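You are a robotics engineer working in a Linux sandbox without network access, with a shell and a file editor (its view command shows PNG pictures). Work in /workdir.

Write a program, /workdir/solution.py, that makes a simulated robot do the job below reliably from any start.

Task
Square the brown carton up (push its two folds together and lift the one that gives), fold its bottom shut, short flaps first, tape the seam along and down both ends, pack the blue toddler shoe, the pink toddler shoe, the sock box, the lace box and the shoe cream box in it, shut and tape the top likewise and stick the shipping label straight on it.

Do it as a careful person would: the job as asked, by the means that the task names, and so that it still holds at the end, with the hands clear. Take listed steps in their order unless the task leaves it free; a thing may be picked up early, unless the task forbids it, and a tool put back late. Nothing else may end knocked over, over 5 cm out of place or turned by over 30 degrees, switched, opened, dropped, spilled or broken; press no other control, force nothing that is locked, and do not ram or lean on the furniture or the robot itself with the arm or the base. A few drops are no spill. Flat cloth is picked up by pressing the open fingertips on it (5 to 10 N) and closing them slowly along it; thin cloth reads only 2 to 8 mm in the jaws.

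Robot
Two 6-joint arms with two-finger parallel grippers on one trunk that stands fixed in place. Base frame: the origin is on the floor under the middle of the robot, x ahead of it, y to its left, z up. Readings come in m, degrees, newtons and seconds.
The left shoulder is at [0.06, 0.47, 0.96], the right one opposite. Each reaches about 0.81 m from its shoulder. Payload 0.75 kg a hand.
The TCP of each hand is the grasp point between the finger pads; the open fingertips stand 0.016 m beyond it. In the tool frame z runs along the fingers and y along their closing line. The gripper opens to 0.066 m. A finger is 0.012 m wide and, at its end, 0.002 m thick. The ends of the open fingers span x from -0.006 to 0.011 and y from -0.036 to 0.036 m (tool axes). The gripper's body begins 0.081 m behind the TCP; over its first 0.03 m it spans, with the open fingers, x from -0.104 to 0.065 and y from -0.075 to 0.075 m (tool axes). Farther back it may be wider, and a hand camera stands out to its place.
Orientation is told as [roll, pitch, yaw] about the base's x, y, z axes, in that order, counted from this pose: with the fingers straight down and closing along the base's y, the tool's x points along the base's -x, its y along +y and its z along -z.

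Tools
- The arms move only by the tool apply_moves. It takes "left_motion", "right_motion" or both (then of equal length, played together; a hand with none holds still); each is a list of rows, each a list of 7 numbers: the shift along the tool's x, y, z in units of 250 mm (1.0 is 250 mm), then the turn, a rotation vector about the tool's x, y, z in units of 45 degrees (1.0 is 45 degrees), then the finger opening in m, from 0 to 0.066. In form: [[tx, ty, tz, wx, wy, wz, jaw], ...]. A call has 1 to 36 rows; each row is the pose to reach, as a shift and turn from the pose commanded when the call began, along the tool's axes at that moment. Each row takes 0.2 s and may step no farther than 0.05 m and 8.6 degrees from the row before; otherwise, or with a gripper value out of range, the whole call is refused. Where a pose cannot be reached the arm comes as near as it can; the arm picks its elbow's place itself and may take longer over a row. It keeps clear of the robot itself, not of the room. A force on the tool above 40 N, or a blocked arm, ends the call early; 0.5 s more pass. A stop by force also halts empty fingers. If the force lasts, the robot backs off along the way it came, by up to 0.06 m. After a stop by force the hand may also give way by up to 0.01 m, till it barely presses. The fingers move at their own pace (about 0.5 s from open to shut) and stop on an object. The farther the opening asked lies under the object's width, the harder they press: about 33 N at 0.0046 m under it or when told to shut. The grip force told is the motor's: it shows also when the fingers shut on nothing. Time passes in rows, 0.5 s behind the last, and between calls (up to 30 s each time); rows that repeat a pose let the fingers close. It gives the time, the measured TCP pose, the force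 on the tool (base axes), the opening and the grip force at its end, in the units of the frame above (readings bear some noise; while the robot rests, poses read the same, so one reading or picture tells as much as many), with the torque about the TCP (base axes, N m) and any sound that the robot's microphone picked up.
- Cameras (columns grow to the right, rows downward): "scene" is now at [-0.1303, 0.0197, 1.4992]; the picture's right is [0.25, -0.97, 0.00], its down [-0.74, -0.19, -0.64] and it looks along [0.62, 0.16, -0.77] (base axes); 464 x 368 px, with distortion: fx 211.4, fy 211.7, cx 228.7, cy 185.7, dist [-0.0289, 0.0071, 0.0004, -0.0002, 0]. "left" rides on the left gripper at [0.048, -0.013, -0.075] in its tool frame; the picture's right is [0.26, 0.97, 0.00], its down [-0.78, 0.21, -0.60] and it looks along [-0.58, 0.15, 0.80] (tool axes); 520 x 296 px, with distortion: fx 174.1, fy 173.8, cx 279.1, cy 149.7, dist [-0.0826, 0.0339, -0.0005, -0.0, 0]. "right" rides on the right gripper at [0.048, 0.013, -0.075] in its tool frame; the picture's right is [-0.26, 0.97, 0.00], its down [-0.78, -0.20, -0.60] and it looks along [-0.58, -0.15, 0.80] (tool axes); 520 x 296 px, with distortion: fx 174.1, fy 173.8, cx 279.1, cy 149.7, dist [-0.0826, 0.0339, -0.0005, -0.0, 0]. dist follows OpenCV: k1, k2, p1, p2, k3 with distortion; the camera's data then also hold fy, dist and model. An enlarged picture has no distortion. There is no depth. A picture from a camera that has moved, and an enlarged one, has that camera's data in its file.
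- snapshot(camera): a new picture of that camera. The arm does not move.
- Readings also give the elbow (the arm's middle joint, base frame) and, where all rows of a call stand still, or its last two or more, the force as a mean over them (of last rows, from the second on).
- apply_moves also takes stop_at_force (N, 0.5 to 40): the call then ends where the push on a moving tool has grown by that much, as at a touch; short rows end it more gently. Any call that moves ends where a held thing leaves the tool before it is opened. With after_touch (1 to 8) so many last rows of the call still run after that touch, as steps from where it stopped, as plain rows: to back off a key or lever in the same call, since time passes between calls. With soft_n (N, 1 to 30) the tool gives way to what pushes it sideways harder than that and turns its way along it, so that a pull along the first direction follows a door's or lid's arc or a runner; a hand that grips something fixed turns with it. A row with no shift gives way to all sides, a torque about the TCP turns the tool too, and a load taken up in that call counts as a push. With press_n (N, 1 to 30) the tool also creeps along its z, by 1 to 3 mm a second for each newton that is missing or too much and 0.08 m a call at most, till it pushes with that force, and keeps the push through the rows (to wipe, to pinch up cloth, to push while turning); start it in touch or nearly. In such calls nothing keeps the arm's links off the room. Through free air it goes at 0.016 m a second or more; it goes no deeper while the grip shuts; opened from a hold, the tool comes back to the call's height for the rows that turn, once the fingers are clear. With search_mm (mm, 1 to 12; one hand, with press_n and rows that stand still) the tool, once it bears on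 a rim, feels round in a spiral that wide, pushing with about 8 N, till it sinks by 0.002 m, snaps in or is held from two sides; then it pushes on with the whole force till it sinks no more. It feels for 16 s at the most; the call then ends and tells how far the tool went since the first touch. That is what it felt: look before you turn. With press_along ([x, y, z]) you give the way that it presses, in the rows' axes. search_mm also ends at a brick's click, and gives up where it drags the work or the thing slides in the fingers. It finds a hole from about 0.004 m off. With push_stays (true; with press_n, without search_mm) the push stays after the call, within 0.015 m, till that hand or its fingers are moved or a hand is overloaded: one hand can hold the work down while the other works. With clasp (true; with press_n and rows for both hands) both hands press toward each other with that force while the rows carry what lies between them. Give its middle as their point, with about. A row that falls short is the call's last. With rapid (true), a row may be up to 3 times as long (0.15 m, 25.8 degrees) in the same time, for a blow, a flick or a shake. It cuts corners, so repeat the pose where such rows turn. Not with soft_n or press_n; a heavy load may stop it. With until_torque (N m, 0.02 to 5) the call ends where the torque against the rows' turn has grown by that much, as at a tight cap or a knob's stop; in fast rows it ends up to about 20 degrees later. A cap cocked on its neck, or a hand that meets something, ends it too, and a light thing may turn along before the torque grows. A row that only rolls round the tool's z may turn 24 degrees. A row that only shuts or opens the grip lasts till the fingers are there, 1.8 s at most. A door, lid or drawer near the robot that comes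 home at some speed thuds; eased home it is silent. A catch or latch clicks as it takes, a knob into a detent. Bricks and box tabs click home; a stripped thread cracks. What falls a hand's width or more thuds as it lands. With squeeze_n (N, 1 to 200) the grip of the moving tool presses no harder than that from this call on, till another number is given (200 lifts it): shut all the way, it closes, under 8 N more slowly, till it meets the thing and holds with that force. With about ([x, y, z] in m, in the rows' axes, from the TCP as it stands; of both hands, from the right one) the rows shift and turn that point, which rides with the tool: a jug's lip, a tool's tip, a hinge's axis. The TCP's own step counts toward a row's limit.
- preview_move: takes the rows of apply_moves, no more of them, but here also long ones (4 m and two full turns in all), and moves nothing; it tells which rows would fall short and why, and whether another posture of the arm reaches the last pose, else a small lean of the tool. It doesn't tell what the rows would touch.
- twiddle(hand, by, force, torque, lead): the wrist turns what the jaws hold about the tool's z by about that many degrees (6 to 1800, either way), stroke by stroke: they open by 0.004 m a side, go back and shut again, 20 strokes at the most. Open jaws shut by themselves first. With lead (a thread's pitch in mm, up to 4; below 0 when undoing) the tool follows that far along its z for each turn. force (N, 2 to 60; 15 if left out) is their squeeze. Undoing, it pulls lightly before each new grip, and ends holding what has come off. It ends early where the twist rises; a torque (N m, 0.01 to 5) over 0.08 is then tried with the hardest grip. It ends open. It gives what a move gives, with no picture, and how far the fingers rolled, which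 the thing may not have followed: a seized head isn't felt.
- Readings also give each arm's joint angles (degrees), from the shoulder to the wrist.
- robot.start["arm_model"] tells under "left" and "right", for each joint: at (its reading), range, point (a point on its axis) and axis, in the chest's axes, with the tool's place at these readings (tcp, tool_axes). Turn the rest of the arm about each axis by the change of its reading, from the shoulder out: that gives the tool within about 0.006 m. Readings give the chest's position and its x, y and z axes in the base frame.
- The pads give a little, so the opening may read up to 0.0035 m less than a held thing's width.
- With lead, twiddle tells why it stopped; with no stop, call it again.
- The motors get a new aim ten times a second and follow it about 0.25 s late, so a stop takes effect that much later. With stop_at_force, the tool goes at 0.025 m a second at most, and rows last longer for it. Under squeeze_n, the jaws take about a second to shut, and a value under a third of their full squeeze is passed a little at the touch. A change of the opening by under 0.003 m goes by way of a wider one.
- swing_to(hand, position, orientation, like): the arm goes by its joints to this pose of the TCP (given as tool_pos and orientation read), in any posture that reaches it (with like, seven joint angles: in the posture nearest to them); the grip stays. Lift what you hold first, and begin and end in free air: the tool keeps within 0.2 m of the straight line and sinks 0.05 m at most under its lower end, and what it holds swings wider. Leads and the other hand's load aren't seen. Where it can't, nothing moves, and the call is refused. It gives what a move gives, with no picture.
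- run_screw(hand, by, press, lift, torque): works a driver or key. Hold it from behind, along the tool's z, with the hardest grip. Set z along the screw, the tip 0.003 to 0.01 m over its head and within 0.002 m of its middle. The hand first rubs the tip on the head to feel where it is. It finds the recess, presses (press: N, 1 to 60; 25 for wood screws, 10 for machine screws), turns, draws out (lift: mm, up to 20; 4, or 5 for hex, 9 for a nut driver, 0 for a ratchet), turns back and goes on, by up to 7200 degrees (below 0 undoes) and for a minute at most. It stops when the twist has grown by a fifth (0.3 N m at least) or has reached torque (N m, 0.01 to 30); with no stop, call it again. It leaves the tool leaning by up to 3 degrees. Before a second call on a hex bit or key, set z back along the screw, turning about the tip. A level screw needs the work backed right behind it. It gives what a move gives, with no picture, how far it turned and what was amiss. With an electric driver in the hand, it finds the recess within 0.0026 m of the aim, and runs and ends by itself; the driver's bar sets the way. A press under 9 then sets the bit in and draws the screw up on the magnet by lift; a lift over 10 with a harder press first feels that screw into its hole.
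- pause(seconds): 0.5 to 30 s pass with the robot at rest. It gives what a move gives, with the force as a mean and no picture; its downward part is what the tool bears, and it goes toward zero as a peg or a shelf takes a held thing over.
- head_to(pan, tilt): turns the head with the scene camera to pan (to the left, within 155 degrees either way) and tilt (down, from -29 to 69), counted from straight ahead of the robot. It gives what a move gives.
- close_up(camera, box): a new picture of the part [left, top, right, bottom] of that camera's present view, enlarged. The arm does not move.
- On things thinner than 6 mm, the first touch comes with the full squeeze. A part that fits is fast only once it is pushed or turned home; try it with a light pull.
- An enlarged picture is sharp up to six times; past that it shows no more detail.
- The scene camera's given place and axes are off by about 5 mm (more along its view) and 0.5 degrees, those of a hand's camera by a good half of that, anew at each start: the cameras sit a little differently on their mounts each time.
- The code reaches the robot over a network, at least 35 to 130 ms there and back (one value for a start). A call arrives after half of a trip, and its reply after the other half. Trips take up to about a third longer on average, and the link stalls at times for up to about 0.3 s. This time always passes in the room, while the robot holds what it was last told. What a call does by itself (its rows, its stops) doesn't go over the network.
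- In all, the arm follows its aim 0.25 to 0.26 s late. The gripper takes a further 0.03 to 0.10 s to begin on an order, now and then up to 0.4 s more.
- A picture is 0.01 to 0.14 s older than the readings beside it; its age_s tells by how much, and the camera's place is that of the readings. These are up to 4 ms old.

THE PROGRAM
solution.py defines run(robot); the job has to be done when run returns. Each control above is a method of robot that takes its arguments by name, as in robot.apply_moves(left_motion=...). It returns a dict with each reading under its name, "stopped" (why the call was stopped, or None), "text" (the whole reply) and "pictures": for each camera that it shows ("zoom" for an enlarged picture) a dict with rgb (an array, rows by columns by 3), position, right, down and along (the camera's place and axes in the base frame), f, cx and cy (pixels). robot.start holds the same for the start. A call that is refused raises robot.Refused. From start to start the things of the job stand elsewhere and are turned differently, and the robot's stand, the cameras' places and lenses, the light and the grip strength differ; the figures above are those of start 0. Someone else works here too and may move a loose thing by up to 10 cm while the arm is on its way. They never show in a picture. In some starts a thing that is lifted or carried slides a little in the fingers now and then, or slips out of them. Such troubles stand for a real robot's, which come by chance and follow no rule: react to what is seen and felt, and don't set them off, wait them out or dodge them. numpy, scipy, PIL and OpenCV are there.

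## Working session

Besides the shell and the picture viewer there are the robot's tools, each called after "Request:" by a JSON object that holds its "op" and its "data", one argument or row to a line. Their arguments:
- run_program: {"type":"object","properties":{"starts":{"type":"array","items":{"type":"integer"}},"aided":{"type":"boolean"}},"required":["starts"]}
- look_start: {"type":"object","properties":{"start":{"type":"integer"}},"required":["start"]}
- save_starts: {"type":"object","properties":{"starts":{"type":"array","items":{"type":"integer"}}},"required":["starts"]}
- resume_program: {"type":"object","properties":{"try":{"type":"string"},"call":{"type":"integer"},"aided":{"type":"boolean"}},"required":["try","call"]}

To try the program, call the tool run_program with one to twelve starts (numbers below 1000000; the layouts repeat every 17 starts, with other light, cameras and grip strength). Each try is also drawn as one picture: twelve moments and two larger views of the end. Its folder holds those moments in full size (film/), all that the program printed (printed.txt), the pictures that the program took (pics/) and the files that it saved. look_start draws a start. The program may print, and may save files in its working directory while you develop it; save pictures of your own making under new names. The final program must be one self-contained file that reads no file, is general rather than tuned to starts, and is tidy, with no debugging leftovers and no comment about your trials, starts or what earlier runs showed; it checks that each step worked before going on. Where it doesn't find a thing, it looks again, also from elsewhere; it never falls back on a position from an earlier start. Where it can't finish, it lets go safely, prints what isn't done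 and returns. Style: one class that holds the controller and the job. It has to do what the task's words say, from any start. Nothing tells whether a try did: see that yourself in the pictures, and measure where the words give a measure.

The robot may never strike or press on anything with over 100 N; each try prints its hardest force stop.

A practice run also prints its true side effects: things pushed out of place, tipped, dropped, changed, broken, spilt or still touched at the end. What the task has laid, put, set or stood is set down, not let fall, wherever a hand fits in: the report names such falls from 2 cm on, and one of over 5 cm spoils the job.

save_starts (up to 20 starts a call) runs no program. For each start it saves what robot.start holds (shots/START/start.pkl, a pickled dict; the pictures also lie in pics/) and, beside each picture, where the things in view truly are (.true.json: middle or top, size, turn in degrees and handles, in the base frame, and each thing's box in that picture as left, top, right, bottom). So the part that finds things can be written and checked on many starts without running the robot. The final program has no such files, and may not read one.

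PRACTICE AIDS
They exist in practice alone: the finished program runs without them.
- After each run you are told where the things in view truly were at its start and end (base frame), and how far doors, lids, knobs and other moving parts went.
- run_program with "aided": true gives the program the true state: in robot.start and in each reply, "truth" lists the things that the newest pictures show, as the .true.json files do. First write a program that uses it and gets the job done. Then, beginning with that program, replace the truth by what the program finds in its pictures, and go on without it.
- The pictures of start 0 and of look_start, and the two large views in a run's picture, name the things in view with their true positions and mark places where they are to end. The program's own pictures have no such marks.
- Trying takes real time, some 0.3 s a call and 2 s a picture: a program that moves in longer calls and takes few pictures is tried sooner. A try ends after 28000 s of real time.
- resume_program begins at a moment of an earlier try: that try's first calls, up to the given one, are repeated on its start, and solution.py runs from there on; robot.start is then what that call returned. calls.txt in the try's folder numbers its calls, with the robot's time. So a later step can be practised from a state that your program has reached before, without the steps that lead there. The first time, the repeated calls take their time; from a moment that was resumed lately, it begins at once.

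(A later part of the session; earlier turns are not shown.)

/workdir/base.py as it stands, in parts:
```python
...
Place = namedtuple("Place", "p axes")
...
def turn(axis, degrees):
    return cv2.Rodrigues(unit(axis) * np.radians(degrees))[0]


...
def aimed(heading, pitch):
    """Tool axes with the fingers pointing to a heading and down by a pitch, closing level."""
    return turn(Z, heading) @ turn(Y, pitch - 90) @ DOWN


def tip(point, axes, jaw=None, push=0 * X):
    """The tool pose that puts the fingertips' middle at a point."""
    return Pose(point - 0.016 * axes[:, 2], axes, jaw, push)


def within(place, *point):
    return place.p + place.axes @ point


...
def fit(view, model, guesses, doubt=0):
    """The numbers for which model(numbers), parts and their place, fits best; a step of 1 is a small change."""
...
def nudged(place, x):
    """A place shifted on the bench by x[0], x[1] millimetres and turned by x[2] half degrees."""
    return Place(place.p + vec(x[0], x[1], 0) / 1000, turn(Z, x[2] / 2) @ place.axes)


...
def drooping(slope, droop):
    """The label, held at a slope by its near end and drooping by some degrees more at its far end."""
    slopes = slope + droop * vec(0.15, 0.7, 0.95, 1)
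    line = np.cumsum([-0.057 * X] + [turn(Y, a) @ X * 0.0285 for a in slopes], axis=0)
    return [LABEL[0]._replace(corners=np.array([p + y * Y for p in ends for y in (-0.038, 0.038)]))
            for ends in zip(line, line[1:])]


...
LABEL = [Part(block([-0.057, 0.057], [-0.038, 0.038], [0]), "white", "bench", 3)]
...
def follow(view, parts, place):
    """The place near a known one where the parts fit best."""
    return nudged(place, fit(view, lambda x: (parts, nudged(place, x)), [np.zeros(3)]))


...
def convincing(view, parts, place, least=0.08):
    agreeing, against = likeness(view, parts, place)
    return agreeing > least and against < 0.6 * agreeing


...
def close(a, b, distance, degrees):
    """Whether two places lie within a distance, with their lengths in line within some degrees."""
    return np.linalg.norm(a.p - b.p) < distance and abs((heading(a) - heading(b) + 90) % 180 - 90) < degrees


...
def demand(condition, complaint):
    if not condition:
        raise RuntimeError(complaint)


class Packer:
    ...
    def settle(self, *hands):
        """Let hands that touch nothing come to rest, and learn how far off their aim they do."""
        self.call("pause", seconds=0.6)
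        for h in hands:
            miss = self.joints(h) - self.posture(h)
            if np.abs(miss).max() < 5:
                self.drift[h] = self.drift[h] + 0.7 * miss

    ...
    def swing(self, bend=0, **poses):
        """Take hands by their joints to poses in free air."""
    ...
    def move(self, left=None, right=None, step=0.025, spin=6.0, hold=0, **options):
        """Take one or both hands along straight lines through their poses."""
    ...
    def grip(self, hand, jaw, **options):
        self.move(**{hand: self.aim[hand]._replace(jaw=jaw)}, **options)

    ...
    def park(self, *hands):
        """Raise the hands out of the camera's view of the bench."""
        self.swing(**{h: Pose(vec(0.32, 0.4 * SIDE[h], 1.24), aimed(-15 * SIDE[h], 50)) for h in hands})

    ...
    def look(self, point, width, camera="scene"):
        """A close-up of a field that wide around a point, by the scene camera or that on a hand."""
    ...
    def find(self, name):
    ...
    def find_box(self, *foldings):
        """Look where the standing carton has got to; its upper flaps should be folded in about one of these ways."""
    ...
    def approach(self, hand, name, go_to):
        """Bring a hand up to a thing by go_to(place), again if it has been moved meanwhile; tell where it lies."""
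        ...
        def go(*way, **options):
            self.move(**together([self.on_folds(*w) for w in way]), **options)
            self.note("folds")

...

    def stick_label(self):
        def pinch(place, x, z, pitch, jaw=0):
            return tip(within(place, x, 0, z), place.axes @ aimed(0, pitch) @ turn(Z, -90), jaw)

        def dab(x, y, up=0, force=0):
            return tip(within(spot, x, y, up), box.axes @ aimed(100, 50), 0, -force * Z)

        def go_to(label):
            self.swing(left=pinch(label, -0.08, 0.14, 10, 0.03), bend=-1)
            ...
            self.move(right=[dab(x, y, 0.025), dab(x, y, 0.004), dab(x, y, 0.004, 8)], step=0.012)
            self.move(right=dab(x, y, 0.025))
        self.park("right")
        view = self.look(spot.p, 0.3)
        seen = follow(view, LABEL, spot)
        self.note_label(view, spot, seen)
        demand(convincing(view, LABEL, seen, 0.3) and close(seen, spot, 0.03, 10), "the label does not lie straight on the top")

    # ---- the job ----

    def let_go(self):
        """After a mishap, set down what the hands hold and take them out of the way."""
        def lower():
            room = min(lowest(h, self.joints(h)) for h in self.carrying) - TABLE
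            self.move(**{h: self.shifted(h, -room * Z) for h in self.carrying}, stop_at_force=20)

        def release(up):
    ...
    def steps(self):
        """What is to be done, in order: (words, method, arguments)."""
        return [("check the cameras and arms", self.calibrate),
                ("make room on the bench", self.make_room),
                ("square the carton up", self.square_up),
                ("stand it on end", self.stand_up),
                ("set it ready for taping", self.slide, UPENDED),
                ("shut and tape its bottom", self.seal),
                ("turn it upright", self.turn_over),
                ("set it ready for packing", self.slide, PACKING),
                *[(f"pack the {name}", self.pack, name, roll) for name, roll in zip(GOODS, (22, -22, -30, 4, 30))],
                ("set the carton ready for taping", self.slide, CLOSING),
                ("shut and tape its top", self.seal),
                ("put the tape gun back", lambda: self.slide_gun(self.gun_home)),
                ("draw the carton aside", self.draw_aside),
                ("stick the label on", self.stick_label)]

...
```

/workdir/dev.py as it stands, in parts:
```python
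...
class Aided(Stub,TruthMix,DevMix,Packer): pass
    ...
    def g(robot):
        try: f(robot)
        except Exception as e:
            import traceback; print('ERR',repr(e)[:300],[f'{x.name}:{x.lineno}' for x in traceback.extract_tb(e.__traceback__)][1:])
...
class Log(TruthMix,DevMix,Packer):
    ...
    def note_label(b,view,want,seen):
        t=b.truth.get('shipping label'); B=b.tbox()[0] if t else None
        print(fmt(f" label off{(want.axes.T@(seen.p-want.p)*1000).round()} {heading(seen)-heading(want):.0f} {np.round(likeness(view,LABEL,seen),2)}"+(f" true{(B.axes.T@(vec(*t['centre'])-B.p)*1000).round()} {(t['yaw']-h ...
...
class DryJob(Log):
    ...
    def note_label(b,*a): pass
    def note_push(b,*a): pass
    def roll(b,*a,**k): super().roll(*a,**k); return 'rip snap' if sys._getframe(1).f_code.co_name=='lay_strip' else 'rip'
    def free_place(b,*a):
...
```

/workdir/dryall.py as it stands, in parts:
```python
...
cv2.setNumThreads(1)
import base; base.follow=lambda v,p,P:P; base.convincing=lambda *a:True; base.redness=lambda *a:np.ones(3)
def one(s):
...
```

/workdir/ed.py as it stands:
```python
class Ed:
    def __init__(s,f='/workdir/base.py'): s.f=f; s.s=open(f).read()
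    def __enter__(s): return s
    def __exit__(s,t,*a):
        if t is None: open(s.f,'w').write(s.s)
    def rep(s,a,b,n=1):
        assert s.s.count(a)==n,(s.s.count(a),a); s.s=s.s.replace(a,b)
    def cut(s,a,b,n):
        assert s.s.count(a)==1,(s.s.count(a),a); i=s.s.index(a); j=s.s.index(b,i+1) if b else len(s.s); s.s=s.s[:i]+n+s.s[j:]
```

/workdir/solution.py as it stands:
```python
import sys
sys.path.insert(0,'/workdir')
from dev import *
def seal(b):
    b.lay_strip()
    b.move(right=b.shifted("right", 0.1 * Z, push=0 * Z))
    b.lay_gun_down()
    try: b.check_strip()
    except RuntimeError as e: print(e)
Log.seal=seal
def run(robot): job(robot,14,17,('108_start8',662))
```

```bash
cd /workdir && python - <<'E'
from ed import Ed
with Ed() as e:
    e.cut("    def stick_label(self):","    # ---- the job ----",'''    def label_spot(self):
        """The label's place: along the middle of the nearer long flap."""
        return Place(within(self.box, -0.0435, 0, 0), self.box.axes @ turn(Z, -90))

    def dab(self, label, x, y, up, force=0):
        return tip(within(label, x, y, up), self.box.axes @ aimed(100, 50), 0, -force * Z)

    def stick_label(self):
        """Pinch the label's free end, peel it off, lay its far end on the carton and hold that down while letting go."""
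        def pinch(place, x, z, pitch, jaw=0):
            return tip(within(place, x, 0, z), place.axes @ aimed(0, pitch) @ turn(Z, -90), jaw)

        def go_to(label):
            self.swing(left=pinch(label, -0.08, 0.14, 10, 0.03), bend=-1)
            self.move(pinch(label, -0.08, 0, 30, 0.03))

        def in_hand(x):
            return drooping(14, 19 + x[3]), nudged(Place(spot.p + 0.075 * Z, spot.axes), x)

        self.find("label")
        self.find_box(90)
        label, spot = self.approach("left", "label", go_to), self.label_spot()
        self.move(pinch(label, -0.044, 0.002, 30, 0.03), step=0.008)
        self.grip("left", 0)
        self.move([pinch(label, -0.06, 0.02, 30), pinch(label, -0.1, 0.05, 25), pinch(label, -0.14, 0.15, 10)], step=0.01)
        self.move([pinch(spot, -0.15, 0.12, 10), pinch(spot, -0.045, 0.1, 10), pinch(spot, -0.044, 0.072, 14)])
        self.settle("left")
        view = self.look(spot.p + 0.05 * Z, 0.3)
        off = fit(view, in_hand, [np.zeros(4)])
        self.note_label(view, spot, in_hand(off)[1])
        demand(convincing(view, *in_hand(off), 0.3), "the label is not in the fingers")
        over = nudged(spot, off.clip(-3, 3) - off)
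        self.move([pinch(over, -0.044, 0.07, 14), pinch(over, -0.042, 0.03, 28), pinch(over, -0.042, 0.015, 35)], step=0.008)
        self.swing(right=self.dab(spot, 0.035, 0, 0.1))
        self.move(right=[self.dab(spot, 0.035, 0, 0.01), self.dab(spot, 0.035, 0, 0.004, 8)], step=0.012)
        self.grip("left", 0.014)
        self.move([pinch(over, -0.08, 0.018, 35, 0.014), pinch(over, -0.14, 0.08, 35, 0.014)], step=0.008)
        self.move(right=self.dab(spot, 0.035, 0, 0.04))

    def press_label(self):
        """Dab the label down all over, since rubbing would drag the carton along."""
        self.park("left")
        spot = self.label_spot()
        self.swing(right=self.dab(spot, 0.045, 0, 0.05))
        for y, x in product((0, -0.026, 0.026), (0.045, 0.015, -0.015, -0.045)):
            self.move(right=[self.dab(spot, x, y, *touch) for touch in ((0.025,), (0.004,), (0.004, 8))], step=0.012)
            self.move(right=self.dab(spot, x, y, 0.025))
        self.park("right")
        view = self.look(spot.p, 0.3)
        seen = follow(view, LABEL, spot)
        self.note_label(view, spot, seen)
        demand(convincing(view, LABEL, seen, 0.3) and close(seen, spot, 0.03, 10), "the label does not lie straight on the top")

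''')
    e.rep('''("stick the label on", self.stick_label)]''','''("stick the label on", self.stick_label),
                ("press the label down", self.press_label)]''')
with Ed('dryall.py') as e:
    e.rep("base.convincing=","base.fit=lambda v,m,g,*a:g[0]; base.convincing=")
E
export OMP_NUM_THREADS=1; python dryall.py
printf "import sys\nsys.path.insert(0,'/workdir')\nfrom dev import *\ndef run(robot): job(robot,retry=True)\n" > sol_all.py; cp sol_all.py solution.py; cp base.py base_ctx11.py
```

```text
0: ERR shut and tape its bottom the tape is not cut off ['seal:1319', 'lay_strip:1300']
ERR shut and tape its top the tape is not cut off ['seal:1319', 'lay_strip:1300'] moves 5
1: ERR shut and tape its bottom the tape is not cut off ['seal:1319', 'lay_strip:1300']
ERR shut and tape its top the tape is not cut off ['seal:1319', 'lay_strip:1300'] moves 4
2: ERR shut and tape its bottom the tape is not cut off ['seal:1319', 'lay_strip:1300']
ERR shut and tape its top the tape is not cut off ['seal:1319', 'lay_strip:1300'] moves 2
3: ERR shut and tape its bottom the tape is not cut off ['seal:1319', 'lay_strip:1300']
ERR shut and tape its top the tape is not cut off ['seal:1319', 'lay_strip:1300'] moves 2
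4: ERR shut and tape its bottom the tape is not cut off ['seal:1319', 'lay_strip:1300']
ERR shut and tape its top the tape is not cut off ['seal:1319', 'lay_strip:1300'] moves 2
5: ERR shut and tape its bottom the tape is not cut off ['seal:1319', 'lay_strip:1300']
ERR shut and tape its top the tape is not cut off ['seal:1319', 'lay_strip:1300']
ERR wall shut and tape its top 0.014 moves 3
6: ERR shut and tape its bottom the tape is not cut off ['seal:1319', 'lay_strip:1300']
ERR shut and tape its top the tape is not cut off ['seal:1319', 'lay_strip:1300'] moves 2
7: ERR shut and tape its bottom the tape is not cut off ['seal:1319', 'lay_strip:1300']
ERR shut and tape its top the tape is not cut off ['seal:1319', 'lay_strip:1300'] moves 3
8: ERR shut and tape its bottom the tape is not cut off ['seal:1319', 'lay_strip:1300']
ERR shut and tape its top the tape is not cut off ['seal:1319', 'lay_strip:1300'] moves 2
9: ERR shut and tape its bottom the tape is not cut off ['seal:1319', 'lay_strip:1300']
ERR shut and tape its top the tape is not cut off ['seal:1319', 'lay_strip:1300'] moves 1
10: ERR shut and tape its bottom the tape is not cut off ['seal:1319', 'lay_strip:1300']
ERR shut and tape its top the tape is not cut off ['seal:1319', 'lay_strip:1300'] moves 1
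11: ERR shut and tape its bottom the tape is not cut off ['seal:1319', 'lay_strip:1300']
ERR shut and tape its top the tape is not cut off ['seal:1319', 'lay_strip:1300'] moves 2
12: ERR shut and tape its bottom the tape is not cut off ['seal:1319', 'lay_strip:1300']
ERR shut and tape its top the tape is not cut off ['seal:1319', 'lay_strip:1300'] moves 3
13: ERR shut and tape its bottom the tape is not cut off ['seal:1319', 'lay_strip:1300']
ERR shut and tape its top the tape is not cut off ['seal:1319', 'lay_strip:1300']
ERR wall shut and tape its top 0.024 moves 3
14: ERR shut and tape its bottom the tape is not cut off ['seal:1319', 'lay_strip:1300']
ERR shut and tape its top the tape is not cut off ['seal:1319', 'lay_strip:1300']
ERR wall shut and tape its top 0.001 moves 1
15: ERR shut and tape its bottom the tape is not cut off ['seal:1319', 'lay_strip:1300']
ERR shut and tape its top the tape is not cut off ['seal:1319', 'lay_strip:1300'] moves 2
16: ERR shut and tape its bottom the tape is not cut off ['seal:1319', 'lay_strip:1300']
ERR shut and tape its top the tape is not cut off ['seal:1319', 'lay_strip:1300'] moves 2
```

```bash
cd /workdir && python - <<'E'
from ed import Ed
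with Ed('dev.py') as e:
    e.rep("super().roll(*a,**k); return 'rip snap' if sys._getframe(1).f_code.co_name=='lay_strip' else 'rip'","super().roll(*a,**k); b.heard+='snap'; return 'rip'")
E
```

```text
(no output)
```

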